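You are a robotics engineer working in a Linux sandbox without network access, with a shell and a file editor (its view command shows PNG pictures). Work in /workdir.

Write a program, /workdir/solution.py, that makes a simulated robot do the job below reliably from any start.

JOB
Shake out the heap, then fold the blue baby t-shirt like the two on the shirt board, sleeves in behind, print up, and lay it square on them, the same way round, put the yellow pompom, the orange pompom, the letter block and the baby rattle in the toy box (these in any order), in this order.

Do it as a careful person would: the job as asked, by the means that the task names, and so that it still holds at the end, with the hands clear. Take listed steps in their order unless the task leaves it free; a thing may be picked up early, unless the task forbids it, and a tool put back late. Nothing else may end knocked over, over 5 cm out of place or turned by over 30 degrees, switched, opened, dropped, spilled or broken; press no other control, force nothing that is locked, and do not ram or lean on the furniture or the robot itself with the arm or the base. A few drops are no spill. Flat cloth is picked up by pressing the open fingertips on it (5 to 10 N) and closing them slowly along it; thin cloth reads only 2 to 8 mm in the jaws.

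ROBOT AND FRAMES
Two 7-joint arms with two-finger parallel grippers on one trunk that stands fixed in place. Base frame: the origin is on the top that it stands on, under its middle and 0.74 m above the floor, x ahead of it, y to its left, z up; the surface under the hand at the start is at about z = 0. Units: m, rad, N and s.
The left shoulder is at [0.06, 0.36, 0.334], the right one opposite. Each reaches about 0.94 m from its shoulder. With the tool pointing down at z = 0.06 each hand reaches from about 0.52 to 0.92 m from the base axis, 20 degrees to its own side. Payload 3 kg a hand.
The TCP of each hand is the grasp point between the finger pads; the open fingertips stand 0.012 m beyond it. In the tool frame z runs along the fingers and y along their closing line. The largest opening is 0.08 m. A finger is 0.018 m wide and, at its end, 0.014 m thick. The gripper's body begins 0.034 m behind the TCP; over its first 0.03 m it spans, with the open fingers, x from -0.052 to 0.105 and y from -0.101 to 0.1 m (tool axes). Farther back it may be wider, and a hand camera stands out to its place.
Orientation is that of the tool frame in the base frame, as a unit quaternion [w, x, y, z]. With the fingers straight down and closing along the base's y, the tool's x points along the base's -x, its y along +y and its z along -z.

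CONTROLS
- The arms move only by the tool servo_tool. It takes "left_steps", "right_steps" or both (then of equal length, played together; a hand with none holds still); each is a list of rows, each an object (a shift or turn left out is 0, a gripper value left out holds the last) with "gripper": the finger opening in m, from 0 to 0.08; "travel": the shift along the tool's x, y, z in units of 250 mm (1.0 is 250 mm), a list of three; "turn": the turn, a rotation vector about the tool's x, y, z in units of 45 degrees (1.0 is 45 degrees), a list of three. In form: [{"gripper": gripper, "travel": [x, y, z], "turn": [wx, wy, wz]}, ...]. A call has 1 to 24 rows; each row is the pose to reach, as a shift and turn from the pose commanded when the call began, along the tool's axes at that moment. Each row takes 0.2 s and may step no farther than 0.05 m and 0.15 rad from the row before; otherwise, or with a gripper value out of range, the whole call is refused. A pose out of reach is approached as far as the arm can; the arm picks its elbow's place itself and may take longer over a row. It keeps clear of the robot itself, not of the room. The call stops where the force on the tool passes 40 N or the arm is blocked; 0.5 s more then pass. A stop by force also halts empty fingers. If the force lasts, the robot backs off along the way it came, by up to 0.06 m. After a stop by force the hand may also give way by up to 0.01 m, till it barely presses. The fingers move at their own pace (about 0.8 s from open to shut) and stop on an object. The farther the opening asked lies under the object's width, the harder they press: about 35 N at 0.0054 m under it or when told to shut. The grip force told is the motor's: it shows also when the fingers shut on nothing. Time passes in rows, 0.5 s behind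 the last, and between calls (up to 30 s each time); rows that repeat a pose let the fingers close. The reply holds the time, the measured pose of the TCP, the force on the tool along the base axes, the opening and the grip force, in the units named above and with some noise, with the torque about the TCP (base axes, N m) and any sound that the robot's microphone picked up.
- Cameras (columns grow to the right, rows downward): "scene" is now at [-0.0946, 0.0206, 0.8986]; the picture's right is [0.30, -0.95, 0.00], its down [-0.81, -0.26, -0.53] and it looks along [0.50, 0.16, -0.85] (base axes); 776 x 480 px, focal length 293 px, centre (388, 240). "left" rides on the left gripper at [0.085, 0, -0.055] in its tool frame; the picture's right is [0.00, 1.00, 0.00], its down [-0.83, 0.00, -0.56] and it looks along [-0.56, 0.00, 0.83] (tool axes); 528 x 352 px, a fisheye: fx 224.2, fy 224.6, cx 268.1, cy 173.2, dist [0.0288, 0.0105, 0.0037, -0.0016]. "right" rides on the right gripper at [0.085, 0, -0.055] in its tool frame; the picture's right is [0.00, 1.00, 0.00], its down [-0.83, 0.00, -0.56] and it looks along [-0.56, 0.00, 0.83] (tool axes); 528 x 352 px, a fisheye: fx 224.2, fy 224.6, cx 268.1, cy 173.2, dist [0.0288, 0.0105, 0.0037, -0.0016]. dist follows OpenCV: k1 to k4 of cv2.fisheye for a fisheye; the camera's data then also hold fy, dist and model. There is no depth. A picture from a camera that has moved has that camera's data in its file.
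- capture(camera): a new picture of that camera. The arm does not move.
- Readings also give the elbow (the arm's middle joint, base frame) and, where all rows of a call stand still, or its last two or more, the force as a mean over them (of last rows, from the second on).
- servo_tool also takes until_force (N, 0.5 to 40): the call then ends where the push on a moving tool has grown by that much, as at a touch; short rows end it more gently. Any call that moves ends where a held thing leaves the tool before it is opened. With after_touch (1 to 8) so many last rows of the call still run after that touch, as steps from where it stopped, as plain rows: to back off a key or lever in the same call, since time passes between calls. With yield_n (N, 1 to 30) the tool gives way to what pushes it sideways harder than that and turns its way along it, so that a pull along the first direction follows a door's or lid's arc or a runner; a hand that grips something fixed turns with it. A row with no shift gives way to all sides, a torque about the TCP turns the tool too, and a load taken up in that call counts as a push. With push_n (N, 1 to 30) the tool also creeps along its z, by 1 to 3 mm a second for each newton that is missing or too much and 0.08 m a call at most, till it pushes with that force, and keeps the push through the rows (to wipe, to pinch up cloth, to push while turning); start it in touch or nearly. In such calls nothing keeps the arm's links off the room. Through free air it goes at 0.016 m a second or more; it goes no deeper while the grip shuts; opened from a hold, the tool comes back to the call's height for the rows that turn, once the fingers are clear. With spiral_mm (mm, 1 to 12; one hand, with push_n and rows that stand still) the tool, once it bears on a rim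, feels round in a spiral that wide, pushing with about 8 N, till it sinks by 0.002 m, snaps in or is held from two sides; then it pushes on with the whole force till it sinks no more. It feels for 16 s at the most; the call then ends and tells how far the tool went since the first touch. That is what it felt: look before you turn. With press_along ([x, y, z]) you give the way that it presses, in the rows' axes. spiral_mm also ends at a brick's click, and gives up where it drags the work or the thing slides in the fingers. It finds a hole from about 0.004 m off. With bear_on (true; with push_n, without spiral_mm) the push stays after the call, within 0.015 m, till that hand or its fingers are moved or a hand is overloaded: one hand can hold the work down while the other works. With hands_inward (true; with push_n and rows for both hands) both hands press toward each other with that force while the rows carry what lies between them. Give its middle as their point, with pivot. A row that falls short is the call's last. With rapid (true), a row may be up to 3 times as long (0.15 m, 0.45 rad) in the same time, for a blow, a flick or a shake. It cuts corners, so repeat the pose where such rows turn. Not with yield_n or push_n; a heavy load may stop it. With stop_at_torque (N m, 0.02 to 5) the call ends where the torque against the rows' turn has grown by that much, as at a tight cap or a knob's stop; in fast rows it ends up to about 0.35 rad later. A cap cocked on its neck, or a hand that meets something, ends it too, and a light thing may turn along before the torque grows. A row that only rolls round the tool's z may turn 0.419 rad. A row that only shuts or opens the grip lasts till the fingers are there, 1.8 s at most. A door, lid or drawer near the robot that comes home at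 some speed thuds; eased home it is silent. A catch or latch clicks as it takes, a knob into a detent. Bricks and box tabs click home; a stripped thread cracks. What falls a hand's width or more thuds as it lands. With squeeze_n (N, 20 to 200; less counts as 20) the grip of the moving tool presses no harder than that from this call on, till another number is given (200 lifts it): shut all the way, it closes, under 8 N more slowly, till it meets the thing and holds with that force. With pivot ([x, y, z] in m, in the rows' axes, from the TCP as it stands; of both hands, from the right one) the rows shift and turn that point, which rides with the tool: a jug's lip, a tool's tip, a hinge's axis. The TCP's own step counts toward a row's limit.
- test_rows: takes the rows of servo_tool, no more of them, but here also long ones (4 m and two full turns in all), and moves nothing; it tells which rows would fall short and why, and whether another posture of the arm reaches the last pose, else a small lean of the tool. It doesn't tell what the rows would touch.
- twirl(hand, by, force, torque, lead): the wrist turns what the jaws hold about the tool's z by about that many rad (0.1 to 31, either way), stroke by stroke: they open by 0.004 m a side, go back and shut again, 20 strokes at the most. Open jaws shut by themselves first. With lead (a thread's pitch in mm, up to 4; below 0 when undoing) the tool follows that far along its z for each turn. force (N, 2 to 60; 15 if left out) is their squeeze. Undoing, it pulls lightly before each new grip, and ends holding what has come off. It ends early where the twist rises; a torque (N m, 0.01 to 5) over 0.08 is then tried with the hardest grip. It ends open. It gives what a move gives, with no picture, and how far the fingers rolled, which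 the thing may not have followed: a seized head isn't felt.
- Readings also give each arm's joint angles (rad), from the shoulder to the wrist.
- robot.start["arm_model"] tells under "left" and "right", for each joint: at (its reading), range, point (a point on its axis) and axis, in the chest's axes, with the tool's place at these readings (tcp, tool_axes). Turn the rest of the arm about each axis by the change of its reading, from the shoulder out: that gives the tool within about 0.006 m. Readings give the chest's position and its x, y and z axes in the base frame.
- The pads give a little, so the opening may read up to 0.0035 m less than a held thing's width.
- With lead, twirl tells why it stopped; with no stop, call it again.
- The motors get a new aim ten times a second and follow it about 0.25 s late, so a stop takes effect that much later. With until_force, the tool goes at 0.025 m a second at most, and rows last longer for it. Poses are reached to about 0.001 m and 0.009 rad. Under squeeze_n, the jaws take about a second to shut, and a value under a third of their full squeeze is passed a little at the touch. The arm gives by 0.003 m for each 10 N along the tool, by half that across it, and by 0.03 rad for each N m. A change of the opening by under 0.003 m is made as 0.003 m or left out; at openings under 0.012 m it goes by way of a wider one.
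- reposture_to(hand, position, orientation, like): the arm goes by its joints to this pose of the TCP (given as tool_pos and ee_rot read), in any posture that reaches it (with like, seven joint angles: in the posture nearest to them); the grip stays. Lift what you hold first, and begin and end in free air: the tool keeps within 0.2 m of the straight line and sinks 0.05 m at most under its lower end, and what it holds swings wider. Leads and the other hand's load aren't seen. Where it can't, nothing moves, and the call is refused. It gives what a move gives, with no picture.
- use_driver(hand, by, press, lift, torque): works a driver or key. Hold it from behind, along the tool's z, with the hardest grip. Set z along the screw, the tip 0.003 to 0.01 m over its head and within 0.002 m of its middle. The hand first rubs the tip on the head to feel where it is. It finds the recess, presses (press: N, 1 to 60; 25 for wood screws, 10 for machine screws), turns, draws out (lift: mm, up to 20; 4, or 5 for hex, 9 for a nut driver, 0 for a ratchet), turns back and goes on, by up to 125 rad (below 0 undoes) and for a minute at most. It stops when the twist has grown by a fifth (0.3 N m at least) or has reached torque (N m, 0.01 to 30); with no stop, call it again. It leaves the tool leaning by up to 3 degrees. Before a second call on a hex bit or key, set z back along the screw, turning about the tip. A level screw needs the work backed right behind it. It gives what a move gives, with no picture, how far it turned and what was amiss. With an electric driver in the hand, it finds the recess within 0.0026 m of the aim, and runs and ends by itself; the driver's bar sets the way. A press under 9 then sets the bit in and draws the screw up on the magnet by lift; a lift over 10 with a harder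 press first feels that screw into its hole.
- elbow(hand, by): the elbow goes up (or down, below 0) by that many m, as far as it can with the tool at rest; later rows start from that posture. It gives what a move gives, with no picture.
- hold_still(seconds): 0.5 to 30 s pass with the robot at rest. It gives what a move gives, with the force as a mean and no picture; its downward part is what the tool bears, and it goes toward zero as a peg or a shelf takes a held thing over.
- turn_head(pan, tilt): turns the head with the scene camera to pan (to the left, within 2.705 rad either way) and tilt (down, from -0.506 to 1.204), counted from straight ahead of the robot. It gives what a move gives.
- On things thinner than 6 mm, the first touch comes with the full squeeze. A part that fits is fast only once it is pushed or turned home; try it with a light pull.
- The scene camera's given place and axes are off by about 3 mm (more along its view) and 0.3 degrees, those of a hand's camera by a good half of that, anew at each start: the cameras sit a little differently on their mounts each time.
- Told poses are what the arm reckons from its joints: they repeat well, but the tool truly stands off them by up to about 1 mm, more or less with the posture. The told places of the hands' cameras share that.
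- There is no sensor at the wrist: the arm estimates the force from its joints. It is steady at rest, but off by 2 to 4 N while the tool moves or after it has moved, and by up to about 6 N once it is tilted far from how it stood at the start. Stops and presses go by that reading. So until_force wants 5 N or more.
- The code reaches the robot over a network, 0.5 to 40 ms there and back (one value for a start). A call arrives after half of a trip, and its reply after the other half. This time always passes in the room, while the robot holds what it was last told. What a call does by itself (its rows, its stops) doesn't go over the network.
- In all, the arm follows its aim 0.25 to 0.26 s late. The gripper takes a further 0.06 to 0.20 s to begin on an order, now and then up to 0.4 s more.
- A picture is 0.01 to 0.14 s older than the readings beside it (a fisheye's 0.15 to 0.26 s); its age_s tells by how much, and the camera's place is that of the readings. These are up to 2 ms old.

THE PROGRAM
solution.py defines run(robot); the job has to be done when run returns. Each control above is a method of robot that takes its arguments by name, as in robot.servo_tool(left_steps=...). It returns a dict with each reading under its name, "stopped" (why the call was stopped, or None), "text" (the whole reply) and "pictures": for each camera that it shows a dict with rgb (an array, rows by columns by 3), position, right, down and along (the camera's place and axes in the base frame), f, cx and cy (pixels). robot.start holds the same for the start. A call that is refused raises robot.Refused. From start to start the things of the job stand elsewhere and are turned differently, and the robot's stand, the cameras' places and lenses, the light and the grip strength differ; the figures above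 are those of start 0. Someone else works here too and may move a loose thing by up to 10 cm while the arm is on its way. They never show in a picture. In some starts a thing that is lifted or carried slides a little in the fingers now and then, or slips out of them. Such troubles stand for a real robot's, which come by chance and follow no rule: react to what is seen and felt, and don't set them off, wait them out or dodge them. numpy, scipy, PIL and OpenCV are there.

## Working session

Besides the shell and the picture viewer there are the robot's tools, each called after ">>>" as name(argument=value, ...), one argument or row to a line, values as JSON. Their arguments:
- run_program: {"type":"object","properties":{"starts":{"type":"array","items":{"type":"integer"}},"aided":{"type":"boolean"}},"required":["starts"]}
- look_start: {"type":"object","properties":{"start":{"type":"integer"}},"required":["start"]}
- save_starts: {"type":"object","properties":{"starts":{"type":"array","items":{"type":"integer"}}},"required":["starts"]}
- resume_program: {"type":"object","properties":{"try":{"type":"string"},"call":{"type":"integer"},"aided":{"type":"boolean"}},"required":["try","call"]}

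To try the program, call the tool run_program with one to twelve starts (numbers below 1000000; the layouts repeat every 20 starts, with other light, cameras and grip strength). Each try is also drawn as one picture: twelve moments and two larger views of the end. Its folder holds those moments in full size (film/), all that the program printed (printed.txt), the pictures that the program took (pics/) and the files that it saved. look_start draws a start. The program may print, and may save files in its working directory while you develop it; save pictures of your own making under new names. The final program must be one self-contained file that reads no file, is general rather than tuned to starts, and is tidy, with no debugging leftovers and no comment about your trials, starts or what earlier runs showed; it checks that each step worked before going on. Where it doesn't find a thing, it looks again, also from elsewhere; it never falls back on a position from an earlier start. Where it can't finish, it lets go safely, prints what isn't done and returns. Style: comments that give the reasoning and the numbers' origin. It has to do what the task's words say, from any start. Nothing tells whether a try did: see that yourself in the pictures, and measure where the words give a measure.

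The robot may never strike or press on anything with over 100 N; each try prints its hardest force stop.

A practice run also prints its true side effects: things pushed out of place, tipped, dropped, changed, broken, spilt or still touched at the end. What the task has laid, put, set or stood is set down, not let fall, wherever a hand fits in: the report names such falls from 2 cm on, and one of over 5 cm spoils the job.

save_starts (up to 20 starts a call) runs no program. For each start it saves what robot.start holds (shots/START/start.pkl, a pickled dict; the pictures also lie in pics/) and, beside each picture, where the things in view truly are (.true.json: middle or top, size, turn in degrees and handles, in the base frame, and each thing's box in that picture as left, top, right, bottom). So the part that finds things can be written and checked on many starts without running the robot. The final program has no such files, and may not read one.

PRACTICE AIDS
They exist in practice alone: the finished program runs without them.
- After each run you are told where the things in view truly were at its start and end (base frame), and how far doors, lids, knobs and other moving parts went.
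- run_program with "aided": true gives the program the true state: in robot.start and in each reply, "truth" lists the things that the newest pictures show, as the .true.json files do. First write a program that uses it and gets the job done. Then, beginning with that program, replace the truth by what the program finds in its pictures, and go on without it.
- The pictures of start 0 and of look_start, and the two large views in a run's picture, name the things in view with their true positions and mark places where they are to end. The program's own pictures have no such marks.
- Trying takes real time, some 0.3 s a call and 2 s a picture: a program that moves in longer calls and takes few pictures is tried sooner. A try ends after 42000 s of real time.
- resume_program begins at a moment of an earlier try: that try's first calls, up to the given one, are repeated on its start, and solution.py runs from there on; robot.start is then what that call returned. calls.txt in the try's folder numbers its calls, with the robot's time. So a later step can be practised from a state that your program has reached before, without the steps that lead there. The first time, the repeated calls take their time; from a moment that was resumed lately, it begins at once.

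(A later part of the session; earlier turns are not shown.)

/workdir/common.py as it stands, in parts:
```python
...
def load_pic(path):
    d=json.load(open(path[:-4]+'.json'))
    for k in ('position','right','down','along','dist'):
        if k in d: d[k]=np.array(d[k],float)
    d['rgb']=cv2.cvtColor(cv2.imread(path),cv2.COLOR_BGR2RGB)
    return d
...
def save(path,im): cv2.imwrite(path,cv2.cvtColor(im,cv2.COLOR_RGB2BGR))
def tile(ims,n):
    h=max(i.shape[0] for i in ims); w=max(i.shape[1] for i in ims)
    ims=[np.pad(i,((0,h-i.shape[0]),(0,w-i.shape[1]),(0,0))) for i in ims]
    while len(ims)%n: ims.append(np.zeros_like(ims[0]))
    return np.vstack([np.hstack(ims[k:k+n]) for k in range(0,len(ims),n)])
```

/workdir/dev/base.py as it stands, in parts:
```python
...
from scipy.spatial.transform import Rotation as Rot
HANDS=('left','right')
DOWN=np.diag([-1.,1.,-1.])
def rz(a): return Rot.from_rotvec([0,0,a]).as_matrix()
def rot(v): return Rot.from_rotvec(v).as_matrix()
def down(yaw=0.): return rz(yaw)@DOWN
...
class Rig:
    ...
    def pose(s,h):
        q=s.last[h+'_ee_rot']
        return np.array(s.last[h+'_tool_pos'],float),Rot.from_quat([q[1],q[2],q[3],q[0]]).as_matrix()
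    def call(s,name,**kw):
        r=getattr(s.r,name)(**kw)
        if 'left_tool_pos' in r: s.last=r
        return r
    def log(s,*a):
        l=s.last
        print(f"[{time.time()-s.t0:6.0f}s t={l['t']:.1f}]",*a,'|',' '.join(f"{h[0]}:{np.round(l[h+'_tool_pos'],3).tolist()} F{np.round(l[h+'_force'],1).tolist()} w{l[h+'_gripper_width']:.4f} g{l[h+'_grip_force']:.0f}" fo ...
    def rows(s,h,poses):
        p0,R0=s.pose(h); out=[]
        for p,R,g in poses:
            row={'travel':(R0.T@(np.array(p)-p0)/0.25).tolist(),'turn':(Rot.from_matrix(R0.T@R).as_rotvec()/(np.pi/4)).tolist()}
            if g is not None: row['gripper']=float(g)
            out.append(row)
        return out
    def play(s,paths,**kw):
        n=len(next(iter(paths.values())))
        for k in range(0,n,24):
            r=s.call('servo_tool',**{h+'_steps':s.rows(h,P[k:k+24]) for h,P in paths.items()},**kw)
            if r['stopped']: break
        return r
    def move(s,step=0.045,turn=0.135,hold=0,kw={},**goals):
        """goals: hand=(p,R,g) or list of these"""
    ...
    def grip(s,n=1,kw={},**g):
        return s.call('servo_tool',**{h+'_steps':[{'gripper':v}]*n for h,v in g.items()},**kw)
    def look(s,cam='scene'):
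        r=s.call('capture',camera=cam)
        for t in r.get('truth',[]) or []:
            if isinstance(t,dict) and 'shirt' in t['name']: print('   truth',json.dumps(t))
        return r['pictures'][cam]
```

```bash
cd /workdir; grep -h BEGIN runs/003_*/printed.txt; grep -h 'over toys' runs/003_*/printed.txt | cut -c1-260; ls runs/003_start2 runs/003_start2/pics | tr '\n' ' '; python3 -c "
from common import *
import glob
ims=[]
for s in [2,8,11]:
    fs=sorted(glob.glob(f'runs/003_start{s}/pics/*.png'))[3:]
    ims+=[cv2.resize(load_pic(f)['rgb'],(480,310),interpolation=cv2.INTER_AREA) for f in fs if 'scene' in f or 'right' in f][-4:]
save('/tmp/a.png',tile(ims,4))
"
```

```text
BEGIN 1798491159.8275824 2 /workdir/runs/003_start10
BEGIN 1798491182.790796 2 /workdir/runs/003_start11
BEGIN 1798491159.8336074 2 /workdir/runs/003_start12
BEGIN 1798491182.9385848 2 /workdir/runs/003_start14
BEGIN 1798491181.564052 2 /workdir/runs/003_start17
BEGIN 1798491182.8323429 2 /workdir/runs/003_start18
BEGIN 1798491181.209318 2 /workdir/runs/003_start2
BEGIN 1798491159.8235343 2 /workdir/runs/003_start3
BEGIN 1798491160.0033057 2 /workdir/runs/003_start5
BEGIN 1798491159.8502705 2 /workdir/runs/003_start7
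BEGIN 1798491159.8550386 2 /workdir/runs/003_start8
BEGIN 1798491181.2708313 2 /workdir/runs/003_start9
[     8s t=3.4] over toys | l:[0.35, 0.55, 0.35] F[0.7, -0.3, 0.7] w0.0800 g0 r:[0.349, 0.256, 0.22] F[2.1, -1.7, 2.7] w0.0800 g0 
[     6s t=3.4] over toys | l:[0.349, 0.55, 0.35] F[1.6, -1.8, -0.5] w0.0800 g0 r:[0.343, 0.121, 0.22] F[-1.7, -1.2, -0.2] w0.0800 g0 
[     7s t=3.7] over toys | l:[0.35, 0.55, 0.35] F[-0.2, 0.5, 0.2] w0.0800 g0 r:[0.348, 0.27, 0.22] F[0.6, -0.3, 0.1] w0.0800 g0 
[     6s t=3.5] over toys | l:[0.35, 0.55, 0.35] F[0.7, -0.5, 0.4] w0.0800 g0 r:[0.336, 0.202, 0.22] F[-0.6, 0.2, -1.8] w0.0800 g0 
[     7s t=4.2] over toys | l:[0.35, 0.55, 0.35] F[-0.6, 0.1, -1.4] w0.0800 g0 r:[0.339, 0.163, 0.22] F[-0.8, -0.9, -0.7] w0.0800 g0 
[     6s t=3.5] over toys | l:[0.35, 0.55, 0.349] F[-0.1, 0.0, -0.4] w0.0800 g0 r:[0.348, 0.155, 0.22] F[-0.3, 1.1, -1.8] w0.0800 g0 
[     6s t=3.7] over toys | l:[0.35, 0.55, 0.35] F[-0.5, -1.7, -1.2] w0.0799 g0 r:[0.298, 0.256, 0.22] F[2.8, -2.3, -0.4] w0.0799 g0 
[     7s t=3.4] over toys | l:[0.35, 0.55, 0.35] F[1.6, 0.9, -1.3] w0.0800 g0 r:[0.337, 0.186, 0.22] F[0.6, -1.8, 1.6] w0.0800 g0 
[     8s t=3.6] over toys | l:[0.35, 0.551, 0.35] F[0.1, 0.3, -1.9] w0.0799 g0 r:[0.286, 0.155, 0.22] F[0.2, -0.1, 0.1] w0.0799 g0 
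[     8s t=4.2] over toys | l:[0.35, 0.55, 0.35] F[1.0, -0.5, 0.8] w0.0799 g0 r:[0.336, 0.164, 0.22] F[-0.1, -1.5, -2.3] w0.0799 g0 
[     7s t=3.7] over toys | l:[0.349, 0.55, 0.35] F[-1.0, 2.3, -0.2] w0.0800 g0 r:[0.341, 0.24, 0.22] F[-0.1, 0.4, 0.7] w0.0800 g0 
[     6s t=3.7] over toys | l:[0.352, 0.55, 0.35] F[-0.9, -0.8, -0.5] w0.0800 g0 r:[0.35, 0.154, 0.22] F[0.2, -2.1, 2.3] w0.0800 g0 
runs/003_start2: calls.txt film film.png pics printed.txt solution.py  runs/003_start2/pics: 000_left.json 000_left.png 000_right.json 000_right.png 000_scene.json 000_scene.png 003_right.json 003_right.png 004_scene.json 004_scene.png 006_right.json 006_right.png 007_scene.json 007_scene.png 
```

View /tmp/a.png

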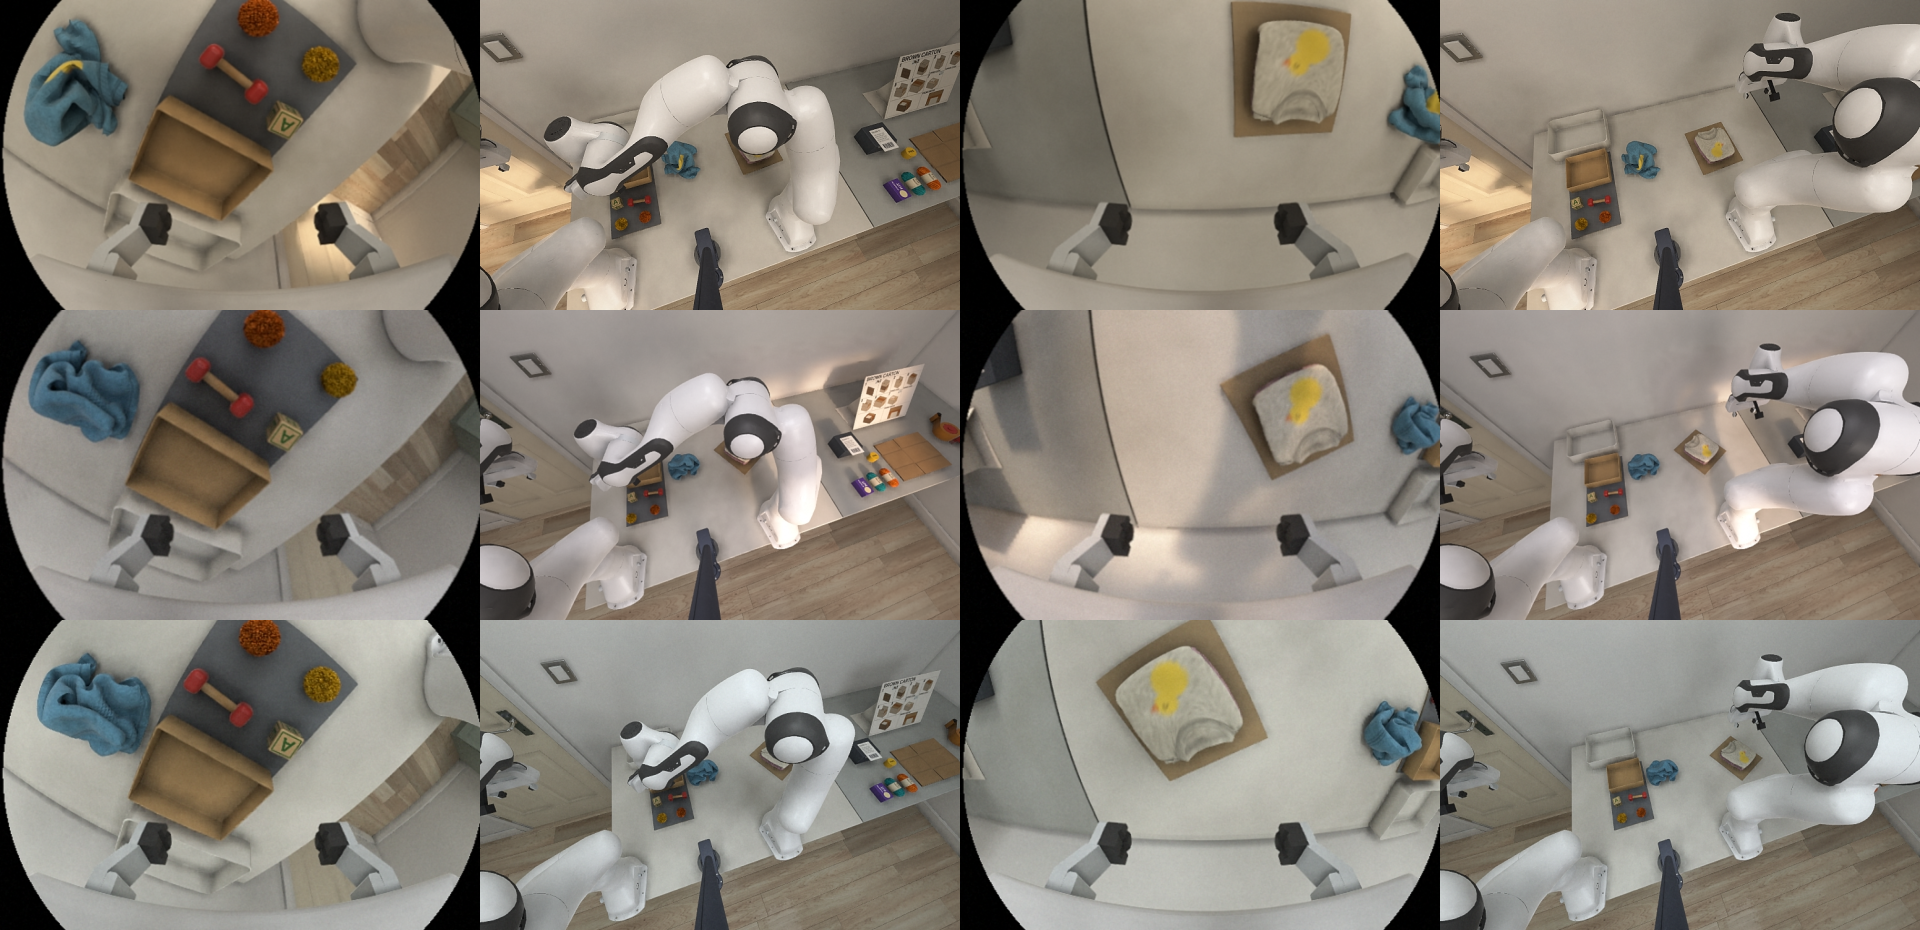

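```bash
cd /workdir && python3 - <<'E'
s=open('dev/base.py').read()
s=s.replace("HANDS=('left','right')","HANDS=('left','right')\n_LOG=open('log.txt','a')\ndef note(*a,**k): print(*a,file=_LOG,flush=True)")
s=s.replace("        print(f\"[{time","        note(f\"[{time").replace("if isinstance(t,dict) and 'shirt' in t['name']: print('   truth',json.dumps(t))","if 'blue' in t['name']: note('   truth',cam,json.dumps({k:t[k] for k in ('own_corners','neck','lies_open','top_z') if k in t}))")
open('dev/base.py','w').write(s)
E
cat > dev/e3.py <<'E'
def run(robot):
    g=Rig(robot)
    g.move(left=((0.4,0.45,0.3),down(0),0.08),right=((0.45,-0.3,0.3),down(0),0.08))
    r=robot.test_rows(right_steps=g.rows('right',[((0.2,-0.3,0.02),down(0),None)])); note(r)
    r=robot.test_rows(right_steps=g.rows('right',[((0.5,-0.1,0.02),down(0),None)])); note(r)
    r=robot.test_rows(right_steps=g.rows('right',[((0.7,0.3,0.02),down(0),None)])); note(r)
    out={}
    for h in HANDS:
        if h=='left': g.move(left=((0.4,0.2,0.3),down(0),0.08),right=((0.4,-0.6,0.3),down(0),0.08))
        else: g.move(left=((0.3,0.65,0.3),down(0),0.08),right=((0.45,-0.2,0.3),down(0),0.08))
        for x in np.arange(0.15,0.71,0.1):
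            for y in np.arange(0.35,-0.5,-0.1):
                yaw=np.arctan2(y-(0.36 if h=='left' else -0.36),x-0.06)
                r=robot.test_rows(**{h+'_steps':g.rows(h,[((x,y,0.2),down(yaw),None),((x,y,0.012),down(yaw),None)])})
                out[f'{h} {x:.2f} {y:.2f}']=r['text']
    json.dump(out,open('reach.json','w'))
E
cat dev/base.py dev/e3.py > solution.py
```

```text
(no output)
```

>>> run_program(
  starts=[0],
)

```text
start 0: the program ran to its end; ended at 9 s after 114 calls; force stops 0; side effects: none; picture: runs/004_start0/film.png
truly, at the start (base frame, m): blue baby t-shirt middle [0.462, -0.074, 0.03], its own corners (two of the hem, then the upper outer ends) [[0.477, -0.103, 0.001], [0.414, -0.128, 0.002], [0.385, -0.109, 0.001], [0.524, -0.022, 0.001]], the middle of its top edge [0.426, -0.087, 0.034], 22% lying open; pompom middle [0.229, 0.216, 0.028], turned 178.0 degrees; toy box top [0.472, 0.168, 0.01], turned -92.0 degrees; pompom middle [0.245, 0.13, 0.028], turned -92.0 degrees; letter block middle [0.339, 0.235, 0.024], turned -84.0 degrees; baby rattle middle [0.335, 0.131, 0.021], turned -98.0 degrees; light switch rocker middle [0.786, 0.4, 0.453], turned to 7.0 degrees (shut -7.0, open 7.0); toy box middle [0.472, 0.168, 0.031], turned -92.0 degrees; toy board middle [0.382, 0.171, 0.003], turned -92.0 degrees; sewing tub middle [0.678, 0.201, 0.035], turned -90.0 degrees
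truly, at the end (base frame, m): blue baby t-shirt middle [0.462, -0.074, 0.03], its own corners (two of the hem, then the upper outer ends) [[0.477, -0.103, 0.001], [0.414, -0.128, 0.002], [0.385, -0.109, 0.001], [0.524, -0.022, 0.001]], the middle of its top edge [0.426, -0.087, 0.034], 22% lying open; pompom middle [0.229, 0.216, 0.028], turned 178.0 degrees; toy box top [0.472, 0.168, 0.01], turned -92.0 degrees; pompom middle [0.245, 0.13, 0.028], turned -92.0 degrees; letter block middle [0.339, 0.235, 0.024], turned -84.0 degrees; baby rattle middle [0.335, 0.131, 0.021], turned -98.0 degrees; folded baby t-shirt middle [0.449, -0.544, 0.036], turned -87.0 degrees; folded baby t-shirt middle [0.456, -0.542, 0.016], turned -89.0 degrees; shirt board middle [0.453, -0.541, 0.003], turned -88.0 degrees
truly, parts that move: light switch rocker turns from -7 (shut) to 7 (open) degrees: 7 at the start, 7 to 7 on the way, 7 at the end
```

```bash
cd /workdir; D=$(ls -d runs/* | tail -1); cut -c1-700 $D/log.txt; python3 - $D <<'E'
import json,sys,re,collections
o=json.load(open(sys.argv[1]+'/reach.json'))
c=collections.defaultdict(list)
for k,v in o.items(): c[re.sub(r'-?[\d.]+','#',v)].append(k)
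for v,k in c.items(): print(len(k),v[:400],'\n   ',k if len(k)<30 else '')
E
```

```text
{'stopped': None, 'text': "right hand would fall short: row 1 (row 1: the arm would meet the robot's body; short by 0.17 m and 0.0 rad; no clear posture reaches the last pose from here)", 'right hand would fall short': "row 1 (row 1: the arm would meet the robot's body; short by 0.17 m and 0.0 rad; no clear posture reaches the last pose from here)", 'pictures': {}}
{'stopped': None, 'text': 'every row is in reach', 'every row is in reach': '', 'pictures': {}}
{'stopped': None, 'text': 'right hand would fall short: row 1 (row 1: the arm is stretched; short by 0.136 m and 0.0 rad; no clear posture reaches the last pose from here)', 'right hand would fall short': 'row 1 (row 1: the arm is stretched; short by 0.136 m and 0.0 rad; no clear posture reaches the last pose from here)', 'pictures': {}}
1 left hand would fall short: row #, # (row #: the arm would meet the robot's body; short by # m and # rad; no clear posture reaches the last pose from here) 
    ['left 0.15 0.35']
1 left hand would fall short: row #, # (row #: joint #, # at its end (# is at the shoulder); short by # m and # rad; no clear posture reaches the last pose from here) 
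    ['left 0.15 0.25']
2 left hand would fall short: row #, # (row #: joint #, # at its end (# is at the shoulder); short by # m and # rad; another posture of the arm reaches the last pose) 
    ['left 0.15 0.15', 'left 0.25 0.25']
76 every row is in reach 
    
1 left hand would fall short: row #, # (row #: the arm would meet the other arm; short by # m and # rad; no clear posture reaches the last pose from here; it does with the tool turned by [#, #, #] rad about the base axes) 
    ['left 0.15 -0.25']
2 left hand would fall short: row #, # (row #: the arm would meet the other arm; short by # m and # rad; no clear posture reaches the last pose from here) 
    ['left 0.15 -0.35', 'left 0.15 -0.45']
1 left hand would fall short: row #, # (row #: the arm would meet the robot's body; short by # m and # rad; no clear posture reaches the last pose from here; it does with the tool turned by [#, #, #] rad about the base axes) 
    ['left 0.25 0.35']
1 left hand would fall short: row # (row #: the arm would meet the robot's body; short by # m and # rad; no clear posture reaches the last pose from here; it does with the tool turned by [#, #, #] rad about the base axes) 
    ['left 0.25 -0.35']
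8 left hand would fall short: row #, # (row #: the arm is stretched; short by # m and # rad; no clear posture reaches the last pose from here) 
    ['left 0.25 -0.45', 'left 0.35 -0.45', 'left 0.45 -0.45', 'left 0.55 -0.35', 'left 0.55 -0.45', 'left 0.65 -0.25', 'left 0.65 -0.35', 'left 0.65 -0.45']
1 left hand would fall short: row #, # (row #: the arm is stretched; short by # m and # rad; no clear posture reaches the last pose from here; it does with the tool turned by [#, #, #] rad about the base axes) 
    ['left 0.45 -0.35']
1 right hand would fall short: row #, # (row #: the arm would meet the other arm; short by # m and # rad; no clear posture reaches the last pose from here) 
    ['right 0.15 0.35']
2 right hand would fall short: row #, # (row #: the arm would meet the other arm; short by # m and # rad; no clear posture reaches the last pose from here; it does with the tool turned by [#, #, #] rad about the base axes) 
    ['right 0.15 0.25', 'right 0.25 0.35']
1 right hand would fall short: row #, # (row #: joint #, # at its end (# is at the shoulder); short by # m and # rad; another posture of the arm reaches the last pose) 
    ['right 0.15 -0.15']
1 right hand would fall short: row #, # (row #: joint # at its end (# is at the shoulder); short by # m and # rad; no clear posture reaches the last pose from here) 
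    ['right 0.15 -0.25']
2 right hand would fall short: row #, # (row #: joint #, # at its end (# is at the shoulder); short by # m and # rad; no clear posture reaches the last pose from here) 
    ['right 0.15 -0.35', 'right 0.15 -0.45']
2 right hand would fall short: row #, # (row #: the arm would meet the robot's body; short by # m and # rad; another posture of the arm reaches the last pose) 
    ['right 0.25 -0.25', 'right 0.25 -0.45']
1 right hand would fall short: row #, # (row #: the arm would meet the robot's body; short by # m and # rad; no clear posture reaches the last pose from here; it does with the tool turned by [#, #, #] rad about the base axes) 
    ['right 0.25 -0.35']
1 right hand would fall short: row #, # (row #: the arm is stretched; short by # m and # rad; no clear posture reaches the last pose from here; it does with the tool turned by [#, #, #] rad about the base axes) 
    ['right 0.45 0.35']
3 right hand would fall short: row #, # (row #: the arm is stretched; short by # m and # rad; no clear posture reaches the last pose from here) 
    ['right 0.55 0.35', 'right 0.65 0.35', 'right 0.65 0.25']
```

```bash
cd /workdir && cat > dev/vis0.py <<'E'
def project(p,P):
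    P=np.asarray(P,float); d=P-p['position']
    x=d@p['right']; y=d@p['down']; z=d@p['along']
    if p.get('model')=='fisheye':
        r=np.hypot(x,y); th=np.arctan2(r,z); k=p['dist']; t2=th*th
        td=th*(1+t2*(k[0]+t2*(k[1]+t2*(k[2]+t2*k[3]))))
        s=np.where(th<1.2,td/np.maximum(r,1e-9),1e6)
        return np.stack([p['cx']+p['f']*x*s,p['cy']+p['fy']*y*s],-1)
    z=np.maximum(z,1e-6)
    return np.stack([p['cx']+p['f']*x/z,p['cy']+p['f']*y/z],-1)
X1,Y1,RES=0.80,0.40,0.002
GX,GY=np.meshgrid(X1-RES*np.arange(390),Y1-RES*np.arange(550),indexing='ij')
def ortho(p,z=0.):
    uv=project(p,np.stack([GX,GY,np.full_like(GX,z)],-1)).astype(np.float32)
    return cv2.remap(np.ascontiguousarray(p['rgb']),uv[...,0]-0.5,uv[...,1]-0.5,cv2.INTER_LINEAR)
def shirt_mask(im):
    f=cv2.GaussianBlur(im.astype(np.float32),(0,0),0.8)+4
    r,g,b=f[...,0],f[...,1],f[...,2]
    m=((b-r)/(b+r)>0.2)&((g-r)/(g+r)>0.1)
    m=cv2.morphologyEx(m.astype(np.uint8),cv2.MORPH_OPEN,np.ones((3,3)))
    m=cv2.morphologyEx(m,cv2.MORPH_CLOSE,np.ones((5,5)))
    cs,_=cv2.findContours(m,cv2.RETR_EXTERNAL,cv2.CHAIN_APPROX_NONE)
    out=np.zeros_like(m)
    if cs: cv2.drawContours(out,[max(cs,key=cv2.contourArea)],-1,1,-1)
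    return out>0
def pts(m): return np.stack([GX[m],GY[m]],1)
def tip(P,d,inset=0.02):
    """extreme point along d, and a grasp point inside it, and outward direction"""
    t=P[np.argmax(P@d)]
    near=P[np.linalg.norm(P-t,axis=1)<0.045]
    o=t-near.mean(0); o/=np.linalg.norm(o)
    return t-o*inset,o
E
cat > dev/e4.py <<'E'
import os
def near_yaw(a,ref): return ref+(a-ref+np.pi/2)%np.pi-np.pi/2
def pinch(g,h,xy,yaw,op,other={},high=0.09,low=0.035):
    g.move(**{h:[((*xy,high),down(yaw),op),((*xy,low),down(yaw),op)]},**{k:[v,v] for k,v in other.items()}); g.log('above')
    g.move(**{h:((*xy,0.006),down(yaw),op)},step=0.01,kw=dict(until_force=6)); g.log('touch')
    g.look(h)
    g.call('servo_tool',**{h+'_steps':[{'gripper':float(v)} for v in np.linspace(op,0,6)[1:]]},push_n=7); g.log('shut')
    g.look(h)
def shake(g,hands,amp=0.11,n=3):
    paths={}
    for h in hands:
        p,R=g.pose(h); paths[h]=[(p-[0,0,amp],R,None),(p,R,None)]*n+[(p,R,None)]
    g.play(paths,rapid=True); g.log('shaken')
def run(robot):
    S=int(os.getcwd().split('start')[-1]); g=Rig(robot)
    op={0:0.04,2:0.04,3:0.06,7:0.06,8:0.03,17:0.05}[S]
    T={t['name']:t for t in robot.start['truth']}
    yl=T['toy board']['centre'][1]-0.1; yc=yl-0.18
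    g.call('turn_head',pan=-0.15,tilt=1.05)
    c=pts(shirt_mask(ortho(g.look(),0.02))).mean(0)
    parkR=((0.42,-0.45,0.3),down(0),0.08); parkL=((0.35,0.3,0.3),down(-0.5),0.08)
    g.move(left=((c[0]-0.02,c[1]+0.02,0.25),down(-0.3),op),right=parkR); g.log('view')
    P=pts(shirt_mask(ortho(g.look('left'),0.015))); c=P.mean(0)
    Q=P[(P[:,1]<yl-0.07)]; t=Q[np.argmax(np.linalg.norm(Q-c,axis=1))]
    xy,o=tip(P,t-c,0.015); note('grasp',xy,o)
    pinch(g,'left',xy,near_yaw(np.arctan2(o[1],o[0]),-0.6),op,high=0.12,low=0.05)
    g.move(left=[((*xy,0.15),None,None),((0.48,yc,0.50),rot([0,-0.3,0])@down(-0.6),None)]); g.log('lifted')
    g.look(); shake(g,['left']); g.look(); g.look('right')
    g.move(left=[((0.48,yc,0.36),None,None),((0.16,yc,0.04),down(-0.6),None)]); g.log('laid')
    P=pts(shirt_mask(ortho(g.look(),0.01)))
    g.grip(left=0.05)
    xy,o=tip(P,np.array([1,0.]))
    g.move(left=[((0.16,yc,0.15),None,None),parkL],right=[((0.45,-0.35,0.3),down(0),op),((xy[0],xy[1],0.2),down(0),op)]); g.log('view')
    g.look()
    P=pts(shirt_mask(ortho(g.look('right'),0.008)))
    xy,o=tip(P,np.array([1,0.])); note('grasp',xy,o)
    pinch(g,'right',xy,near_yaw(np.arctan2(o[1],o[0]),0.3),op)
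    g.move(right=[((xy[0]-0.05,xy[1],0.15),None,None),((0.27,yc,0.56),down(0.3),None)]); g.log('lifted')
    g.look(); shake(g,['right']); g.look(); g.look('left')
    g.move(right=[((0.22,yc,0.44),None,None),((0.64,yc,0.05),down(0),None)]); g.log('laid')
    P=pts(shirt_mask(ortho(g.look(),0.01)))
    xy,o=tip(P,np.array([-1,0.]))
    g.move(left=((xy[0]+0.06,xy[1],0.2),down(-0.3),op)); g.log('view')
    P=pts(shirt_mask(ortho(g.look('left'),0.008)))
    xy,o=tip(P,np.array([-1,0.])); note('grasp',xy,o)
    pinch(g,'left',xy,near_yaw(np.arctan2(o[1],o[0]),-0.6),op)
    d=np.linalg.norm(g.pose('left')[0]-g.pose('right')[0]); note('apart',d)
    y0=yl-0.03
    g.move(left=[((*xy,0.1),None,None),((0.42-d/2+0.01,y0,0.36),down(0),None)],right=[((0.63,yc,0.12),None,None),((0.42+d/2-0.01,y0,0.36),down(0),None)]); g.log('both up')
    g.look()
    p=g.pose('left')[0]
    g.move(left=(p-[0.07,0,0],None,None),step=0.01,kw=dict(until_force=5)); g.log('stretched')
    p=g.pose('left')[0]
    g.move(left=(p+[0.008,0,0],None,None))
    shake(g,HANDS,0.08,2); g.look()
    pl=g.pose('left')[0]; pr=g.pose('right')[0]
    g.move(left=[((pl[0],y0,0.27),None,None),((pl[0],y0-0.27,0.035),None,None)],right=[((pr[0],y0,0.27),None,None),((pr[0],y0-0.27,0.035),None,None)]); g.log('laid')
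    g.look()
    g.grip(left=0.05,right=0.05)
    g.move(left=[((pl[0],y0-0.27,0.15),None,None),parkL],right=[((pr[0],y0-0.27,0.15),None,None),((0.45,y0-0.2,0.36),down(0),0.08)]); g.log('view')
    g.look('right'); g.look()
E
cat dev/base.py dev/vis0.py dev/e4.py > solution.py; python3 - <<'E'
import os; os.chdir('/tmp')
exec(open('/workdir/solution.py').read())
import pickle
for s in range(20):
    d=pickle.load(open(f'/workdir/shots/{s}/start.pkl','rb'))
    P=pts(shirt_mask(ortho(d['pictures']['scene'],0.02))); print(s,P.mean(0).round(3),len(P)*4e-6, end='; ')
E
```

```text
0 [ 0.457 -0.089] 0.018612; 1 [ 0.458 -0.084] 0.019332; 2 [ 0.357 -0.005] 0.003776; 3 [ 0.432 -0.091] 0.015139999999999999; 4 [ 0.43  -0.078] 0.007555999999999999; 5 [ 0.429 -0.079] 0.021932; 6 [ 0.454 -0.089] 0.017296; 7 [ 0.392 -0.075] 6.8e-05; 8 [0.439 0.03 ] 0.017136; 9 [ 0.442 -0.081] 0.019176; 10 [0.456 0.013] 0.018283999999999998; 11 [ 0.435 -0.078] 0.018764; 12 [0.474 0.015] 0.0058119999999999995; 13 [0.459 0.014] 0.019948; 14 [ 0.444 -0.082] 0.016312; 15 [0.461 0.012] 0.019611999999999997; 16 [ 0.431 -0.032] 0.011904; 17 [ 0.462 -0.029] 0.021436; 18 [ 0.462 -0.087] 0.018567999999999998; 19 [ 0.459 -0.088] 0.018404; 
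```

```bash
cd /workdir && python3 - <<'E'
s=open('dev/vis0.py').read()
s=s.replace("""    return cv2.remap(np.ascontiguousarray(p['rgb']),uv""","""    rgb=p['rgb'].astype(np.float32); s=rgb[::4,::4].reshape(-1,3)
    s=s[(s.min(1)>60)&(s.max(1)<250)&(s.min(1)>0.62*s.max(1))]
    w=np.median(s/s.mean(1,keepdims=True),axis=0)
    rgb=np.clip(rgb/w,0,255).astype(np.uint8)
    return cv2.remap(rgb,uv""")
open('dev/vis0.py','w').write(s)
E
cat dev/base.py dev/vis0.py dev/e4.py > solution.py; python3 - <<'E'
import os; os.chdir('/tmp')
exec(open('/workdir/solution.py').read())
import pickle
for s in range(20):
    d=pickle.load(open(f'/workdir/shots/{s}/start.pkl','rb'))
    im=ortho(d['pictures']['scene'],0.02); m=shirt_mask(im); P=pts(m); f=im[m].astype(float)+4
    print(s,P.mean(0).round(3),round(len(P)*4e-6,4),np.percentile((f[:,2]-f[:,0])/(f[:,2]+f[:,0]),[10,50,90]).round(2),np.percentile((f[:,1]-f[:,0])/(f[:,1]+f[:,0]),[10,50,90]).round(2))
E
```

```text
0 [ 0.457 -0.089] 0.0191 [0.25 0.28 0.31] [0.17 0.19 0.21]
1 [ 0.458 -0.084] 0.0196 [0.25 0.28 0.31] [0.17 0.2  0.22]
2 [0.416 0.017] 0.0223 [0.19 0.27 0.29] [0.14 0.18 0.2 ]
3 [ 0.441 -0.086] 0.0193 [0.23 0.28 0.31] [0.15 0.19 0.21]
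4 [ 0.453 -0.076] 0.0196 [0.23 0.27 0.31] [0.16 0.19 0.22]
5 [ 0.429 -0.079] 0.0226 [0.21 0.27 0.3 ] [0.14 0.19 0.21]
6 [ 0.455 -0.086] 0.0194 [0.25 0.28 0.31] [0.17 0.19 0.21]
7 [ 0.434 -0.083] 0.0181 [0.23 0.26 0.29] [0.15 0.18 0.2 ]
8 [0.439 0.029] 0.019 [0.24 0.28 0.32] [0.16 0.19 0.21]
9 [ 0.442 -0.081] 0.0192 [0.23 0.27 0.32] [0.15 0.18 0.22]
10 [0.456 0.015] 0.0194 [0.25 0.28 0.3 ] [0.17 0.19 0.21]
11 [ 0.435 -0.078] 0.0189 [0.23 0.27 0.31] [0.15 0.18 0.21]
12 [0.442 0.017] 0.0184 [0.23 0.26 0.29] [0.16 0.18 0.2 ]
13 [0.459 0.013] 0.0195 [0.25 0.29 0.32] [0.17 0.2  0.22]
14 [ 0.441 -0.08 ] 0.0183 [0.22 0.26 0.29] [0.15 0.18 0.2 ]
15 [0.461 0.013] 0.0198 [0.25 0.29 0.31] [0.17 0.2  0.21]
16 [ 0.441 -0.027] 0.0184 [0.23 0.27 0.3 ] [0.16 0.19 0.21]
17 [ 0.462 -0.029] 0.0227 [0.19 0.27 0.3 ] [0.13 0.18 0.21]
18 [ 0.462 -0.086] 0.0195 [0.24 0.28 0.31] [0.16 0.19 0.22]
19 [ 0.46  -0.087] 0.0194 [0.24 0.28 0.3 ] [0.17 0.19 0.21]
```

```bash
cd /workdir && sed -i 's/((b-r)\/(b+r)>0.2)&((g-r)\/(g+r)>0.1)/((b-r)\/(b+r)>0.15)\&((g-r)\/(g+r)>0.09)/' dev/vis0.py && grep -n '0.15' dev/vis0.py && cat dev/base.py dev/vis0.py dev/e4.py > solution.py
```

```text
23:    m=((b-r)/(b+r)>0.15)&((g-r)/(g+r)>0.09)
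```

>>> run_program(
  starts=[0,2,3,7,8,17],
  aided=true,
)

```text
start 0: the program ran to its end; ended at 77 s after 51 calls; force stops 0; side effects: none; picture: runs/005_start0/film.png
truly, at the start (base frame, m): blue baby t-shirt middle [0.462, -0.074, 0.03], its own corners (two of the hem, then the upper outer ends) [[0.477, -0.103, 0.001], [0.414, -0.128, 0.002], [0.385, -0.109, 0.001], [0.524, -0.022, 0.001]], the middle of its top edge [0.426, -0.087, 0.034], 22% lying open; pompom middle [0.229, 0.216, 0.028], turned 178.0 degrees; toy box top [0.472, 0.168, 0.01], turned -92.0 degrees; pompom middle [0.245, 0.13, 0.028], turned -92.0 degrees; letter block middle [0.339, 0.235, 0.024], turned -84.0 degrees; baby rattle middle [0.335, 0.131, 0.021], turned -98.0 degrees; light switch rocker middle [0.786, 0.4, 0.453], turned to 7.0 degrees (shut -7.0, open 7.0); toy box middle [0.472, 0.168, 0.031], turned -92.0 degrees; toy board middle [0.382, 0.171, 0.003], turned -92.0 degrees; sewing tub middle [0.678, 0.201, 0.035], turned -90.0 degrees
truly, at the end (base frame, m): blue baby t-shirt middle [0.384, -0.164, 0.006], its own corners (two of the hem, then the upper outer ends) [[0.414, -0.095, 0.015], [0.591, -0.241, 0.019], [0.489, -0.009, 0.005], [0.17, -0.23, 0.018]], the middle of its top edge [0.285, -0.079, 0.002], 64% lying open; pompom middle [0.229, 0.216, 0.028], turned 178.0 degrees; toy box top [0.472, 0.168, 0.01], turned -92.0 degrees; pompom middle [0.245, 0.13, 0.028], turned -92.0 degrees; letter block middle [0.339, 0.235, 0.024], turned -84.0 degrees; baby rattle middle [0.335, 0.131, 0.021], turned -98.0 degrees; toy board middle [0.382, 0.171, 0.003], turned -92.0 degrees; toy box middle [0.472, 0.168, 0.031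], turned -92.0 degrees; sewing tub middle [0.678, 0.201, 0.035], turned -90.0 degrees
truly, parts that move: light switch rocker turns from -7 (shut) to 7 (open) degrees: 7 at the start, 7 to 7 on the way, 7 at the end

start 2: the program ran to its end; ended at 70 s after 51 calls; force stops 0; side effects: none; picture: runs/005_start2/film.png
truly, at the start (base frame, m): blue baby t-shirt middle [0.416, 0.024, 0.034], its own corners (two of the hem, then the upper outer ends) [[0.455, -0.024, 0.002], [0.44, 0.005, 0.002], [0.467, 0.103, 0.006], [0.326, -0.014, 0.001]], the middle of its top edge [0.373, 0.103, 0.007], 23% lying open; pompom middle [0.204, 0.305, 0.028], turned -90.0 degrees; toy box top [0.429, 0.255, 0.01], turned -90.0 degrees; pompom middle [0.204, 0.21, 0.028], turned -90.0 degrees; letter block middle [0.294, 0.317, 0.024], turned -82.0 degrees; baby rattle middle [0.278, 0.227, 0.021], turned 83.0 degrees; sewing tub middle [0.629, 0.28, 0.035], turned -90.0 degrees; toy board middle [0.339, 0.255, 0.003], turned -90.0 degrees; toy box middle [0.429, 0.255, 0.031], turned -90.0 degrees; light switch rocker middle [0.735, 0.5, 0.453], turned to 7.0 degrees (shut -7.0, open 7.0)
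truly, at the end (base frame, m): blue baby t-shirt middle [0.413, -0.094, 0.006], its own corners (two of the hem, then the upper outer ends) [[0.275, 0.049, 0.002], [0.532, 0.059, 0.007], [0.602, -0.145, 0.005], [0.215, -0.156, 0.015]], the middle of its top edge [0.409, -0.08, 0.006], 68% lying open; pompom middle [0.204, 0.305, 0.028], turned -90.0 degrees; toy box top [0.429, 0.255, 0.01], turned -90.0 degrees; pompom middle [0.204, 0.21, 0.028], turned -90.0 degrees; letter block middle [0.294, 0.317, 0.024], turned -82.0 degrees; baby rattle middle [0.278, 0.227, 0.021], turned 83.0 degrees; toy box middle [0.429, 0.255, 0.031], turned -90.0 degrees; toy board middle [0.339, 0.255, 0.003], turned -90.0 degrees; sewing tub middle [0.629, 0.28, 0.035], turned -90.0 degrees; folded baby t-shirt middle [0.387, -0.342, 0.036], turned -85.0 degrees; folded baby t-shirt middle [0.394, -0.339, 0.016], turned -87.0 degrees; shirt board middle [0.391, -0.34, 0.003], turned -86.0 degrees
truly, parts that move: light switch rocker turns from -7 (shut) to 7 (open) degrees: 7 at the start, 7 to 7 on the way, 7 at the end

start 3: the program ran to its end; ended at 88 s after 51 calls; force stops 0; side effects: none; picture: runs/005_start3/film.png
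truly, at the start (base frame, m): blue baby t-shirt middle [0.446, -0.085, 0.03], its own corners (two of the hem, then the upper outer ends) [[0.431, -0.057, 0.001], [0.494, -0.032, 0.002], [0.523, -0.051, 0.001], [0.384, -0.138, 0.002]], the middle of its top edge [0.482, -0.073, 0.034], 22% lying open; pompom middle [0.243, 0.236, 0.028], turned -91.0 degrees; toy box top [0.467, 0.184, 0.01], turned -91.0 degrees; pompom middle [0.242, 0.141, 0.028], turned -91.0 degrees; letter block middle [0.333, 0.248, 0.024], turned -83.0 degrees; baby rattle middle [0.332, 0.144, 0.021], turned -97.0 degrees; toy box middle [0.467, 0.184, 0.031], turned -91.0 degrees; sewing tub middle [0.677, 0.201, 0.035], turned -90.0 degrees; toy board middle [0.377, 0.185, 0.003], turned -91.0 degrees; light switch rocker middle [0.785, 0.4, 0.453], turned to 7.0 degrees (shut -7.0, open 7.0)
truly, at the end (base frame, m): blue baby t-shirt middle [0.375, -0.15, 0.006], its own corners (two of the hem, then the upper outer ends) [[0.412, -0.1, 0.009], [0.577, -0.215, 0.002], [0.46, 0.026, 0.004], [0.177, -0.257, 0.011]], the middle of its top edge [0.264, -0.062, 0.002], 72% lying open; pompom middle [0.243, 0.236, 0.028], turned -91.0 degrees; toy box top [0.467, 0.184, 0.01], turned -91.0 degrees; pompom middle [0.242, 0.141, 0.028], turned -91.0 degrees; letter block middle [0.333, 0.248, 0.024], turned -83.0 degrees; baby rattle middle [0.332, 0.144, 0.021], turned -97.0 degrees; toy board middle [0.377, 0.185, 0.003], turned -91.0 degrees; toy box middle [0.467, 0.184, 0.031], turned -91.0 degrees; sewing tub middle [0.677, 0.201, 0.035], turned -90.0 degrees
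truly, parts that move: light switch rocker turns from -7 (shut) to 7 (open) degrees: 7 at the start, 7 to 7 on the way, 7 at the end

start 7: the program ran to its end; ended at 78 s after 51 calls; force stops 0; side effects: none; picture: runs/005_start7/film.png
truly, at the start (base frame, m): blue baby t-shirt middle [0.442, -0.083, 0.034], its own corners (two of the hem, then the upper outer ends) [[0.403, -0.036, 0.002], [0.418, -0.065, 0.002], [0.391, -0.162, 0.006], [0.533, -0.045, 0.001]], the middle of its top edge [0.485, -0.163, 0.007], 23% lying open; pompom middle [0.222, 0.211, 0.028], turned 117.0 degrees; toy box top [0.465, 0.165, 0.01], turned -89.0 degrees; pompom middle [0.25, 0.101, 0.028], turned -31.0 degrees; letter block middle [0.328, 0.225, 0.024], turned -81.0 degrees; baby rattle middle [0.327, 0.104, 0.021], turned -112.0 degrees; light switch rocker middle [0.785, 0.4, 0.453], turned to 7.0 degrees (shut -7.0, open 7.0); sewing tub middle [0.676, 0.156, 0.035], turned -90.0 degrees; toy box middle [0.465, 0.165, 0.031], turned -89.0 degrees; toy board middle [0.375, 0.164, 0.003], turned -89.0 degrees; door lever middle [0.822, 0.762, 0.281], turned to -0.0 degrees (shut 0.0, open 40.0)
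truly, at the end (base frame, m): blue baby t-shirt middle [0.388, -0.187, 0.006], its own corners (two of the hem, then the upper outer ends) [[0.423, -0.154, 0.002], [0.587, -0.269, 0.01], [0.501, -0.023, 0.008], [0.179, -0.263, 0.017]], the middle of its top edge [0.294, -0.085, 0.002], 72% lying open; pompom middle [0.222, 0.211, 0.028], turned 117.0 degrees; toy box top [0.465, 0.165, 0.01], turned -89.0 degrees; pompom middle [0.25, 0.101, 0.028], turned -31.0 degrees; letter block middle [0.328, 0.225, 0.024], turned -81.0 degrees; baby rattle middle [0.327, 0.104, 0.021], turned -112.0 degrees; toy board middle [0.375, 0.164, 0.003], turned -89.0 degrees; toy box middle [0.465, 0.165, 0.031], turned -89.0 degrees; folded baby t-shirt middle [0.488, -0.461, 0.036], turned -53.0 degrees
truly, parts that move: light switch rocker turns from -7 (shut) to 7 (open) degrees: 7 at the start, 7 to 7 on the way, 7 at the end; door lever turns from 0 (shut) to 40 (open) degrees: -0 at the start, -0 to -0 on the way, -0 at the end

start 8: the program ran to its end; ended at 81 s after 51 calls; force stops 0; side effects: none; picture: runs/005_start8/film.png
truly, at the start (base frame, m): blue baby t-shirt middle [0.446, 0.015, 0.03], its own corners (two of the hem, then the upper outer ends) [[0.431, 0.043, 0.001], [0.494, 0.068, 0.002], [0.523, 0.049, 0.001], [0.384, -0.038, 0.001]], the middle of its top edge [0.482, 0.027, 0.034], 22% lying open; pompom middle [0.237, 0.314, 0.028], turned 110.0 degrees; toy box top [0.471, 0.235, 0.01], turned -93.0 degrees; pompom middle [0.244, 0.201, 0.028], turned -93.0 degrees; letter block middle [0.339, 0.304, 0.024], turned -85.0 degrees; baby rattle middle [0.334, 0.2, 0.021], turned -99.0 degrees; toy box middle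 [0.471, 0.235, 0.031], turned -93.0 degrees; toy board middle [0.381, 0.239, 0.003], turned -93.0 degrees; sewing tub middle [0.68, 0.274, 0.035], turned -89.0 degrees; light switch rocker middle [0.785, 0.5, 0.453], turned to 7.0 degrees (shut -7.0, open 7.0)
truly, at the end (base frame, m): blue baby t-shirt middle [0.38, -0.089, 0.006], its own corners (two of the hem, then the upper outer ends) [[0.427, -0.049, 0.012], [0.585, -0.168, 0.01], [0.474, 0.077, 0.002], [0.171, -0.156, 0.01]], the middle of its top edge [0.274, -0.003, 0.002], 70% lying open; pompom middle [0.237, 0.314, 0.028], turned 110.0 degrees; toy box top [0.471, 0.235, 0.01], turned -93.0 degrees; pompom middle [0.244, 0.201, 0.028], turned -93.0 degrees; letter block middle [0.339, 0.304, 0.024], turned -85.0 degrees; baby rattle middle [0.334, 0.2, 0.021], turned -99.0 degrees; toy board middle [0.381, 0.239, 0.003], turned -93.0 degrees; toy box middle [0.471, 0.235, 0.031], turned -93.0 degrees; folded baby t-shirt middle [0.452, -0.326, 0.036], turned -59.0 degrees; folded baby t-shirt middle [0.454, -0.323, 0.016], turned -60.0 degrees; shirt board middle [0.453, -0.322, 0.003], turned -59.0 degrees; sewing tub middle [0.68, 0.274, 0.035], turned -89.0 degrees
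truly, parts that move: light switch rocker turns from -7 (shut) to 7 (open) degrees: 7 at the start, 7 to 7 on the way, 7 at the end

start 17: the program ran to its end; ended at 72 s after 51 calls; force stops 0; side effects: none; picture: runs/005_start17/film.png
truly, at the start (base frame, m): blue baby t-shirt middle [0.466, -0.026, 0.034], its own corners (two of the hem, then the upper outer ends) [[0.505, -0.074, 0.002], [0.49, -0.045, 0.002], [0.517, 0.053, 0.006], [0.376, -0.064, 0.001]], the middle of its top edge [0.423, 0.053, 0.007], 23% lying open; pompom middle [0.242, 0.197, 0.028], turned -139.0 degrees; toy box top [0.468, 0.163, 0.01], turned -90.0 degrees; pompom middle [0.243, 0.118, 0.028], turned -90.0 degrees; letter block middle [0.332, 0.225, 0.024], turned -82.0 degrees; baby rattle middle [0.333, 0.121, 0.021], turned -96.0 degrees; toy box middle [0.468, 0.163, 0.031], turned -90.0 degrees; sewing tub middle [0.672, 0.233, 0.035], turned -91.0 degrees; toy board middle [0.378, 0.163, 0.003], turned -90.0 degrees; light switch rocker middle [0.785, 0.45, 0.453], turned to 7.0 degrees (shut -7.0, open 7.0)
truly, at the end (base frame, m): blue baby t-shirt middle [0.336, -0.221, 0.011], its own corners (two of the hem, then the upper outer ends) [[0.159, -0.228, 0.002], [0.361, -0.087, 0.011], [0.553, -0.233, 0.008], [0.162, -0.248, 0.022]], the middle of its top edge [0.356, -0.174, 0.006], 42% lying open; pompom middle [0.242, 0.197, 0.028], turned -139.0 degrees; toy box top [0.468, 0.163, 0.01], turned -90.0 degrees; pompom middle [0.243, 0.118, 0.028], turned -90.0 degrees; letter block middle [0.332, 0.225, 0.024], turned -82.0 degrees; baby rattle middle [0.333, 0.121, 0.021], turned -96.0 degrees; toy board middle [0.378,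 0.163, 0.003], turned -90.0 degrees; toy box middle [0.468, 0.163, 0.031], turned -90.0 degrees; folded baby t-shirt middle [0.444, -0.431, 0.036], turned -103.0 degrees; sewing tub middle [0.672, 0.233, 0.035], turned -91.0 degrees; folded baby t-shirt middle [0.449, -0.44, 0.016], turned -105.0 degrees; shirt board middle [0.448, -0.429, 0.003], turned -104.0 degrees
truly, parts that move: light switch rocker turns from -7 (shut) to 7 (open) degrees: 7 at the start, 7 to 7 on the way, 7 at the end
```

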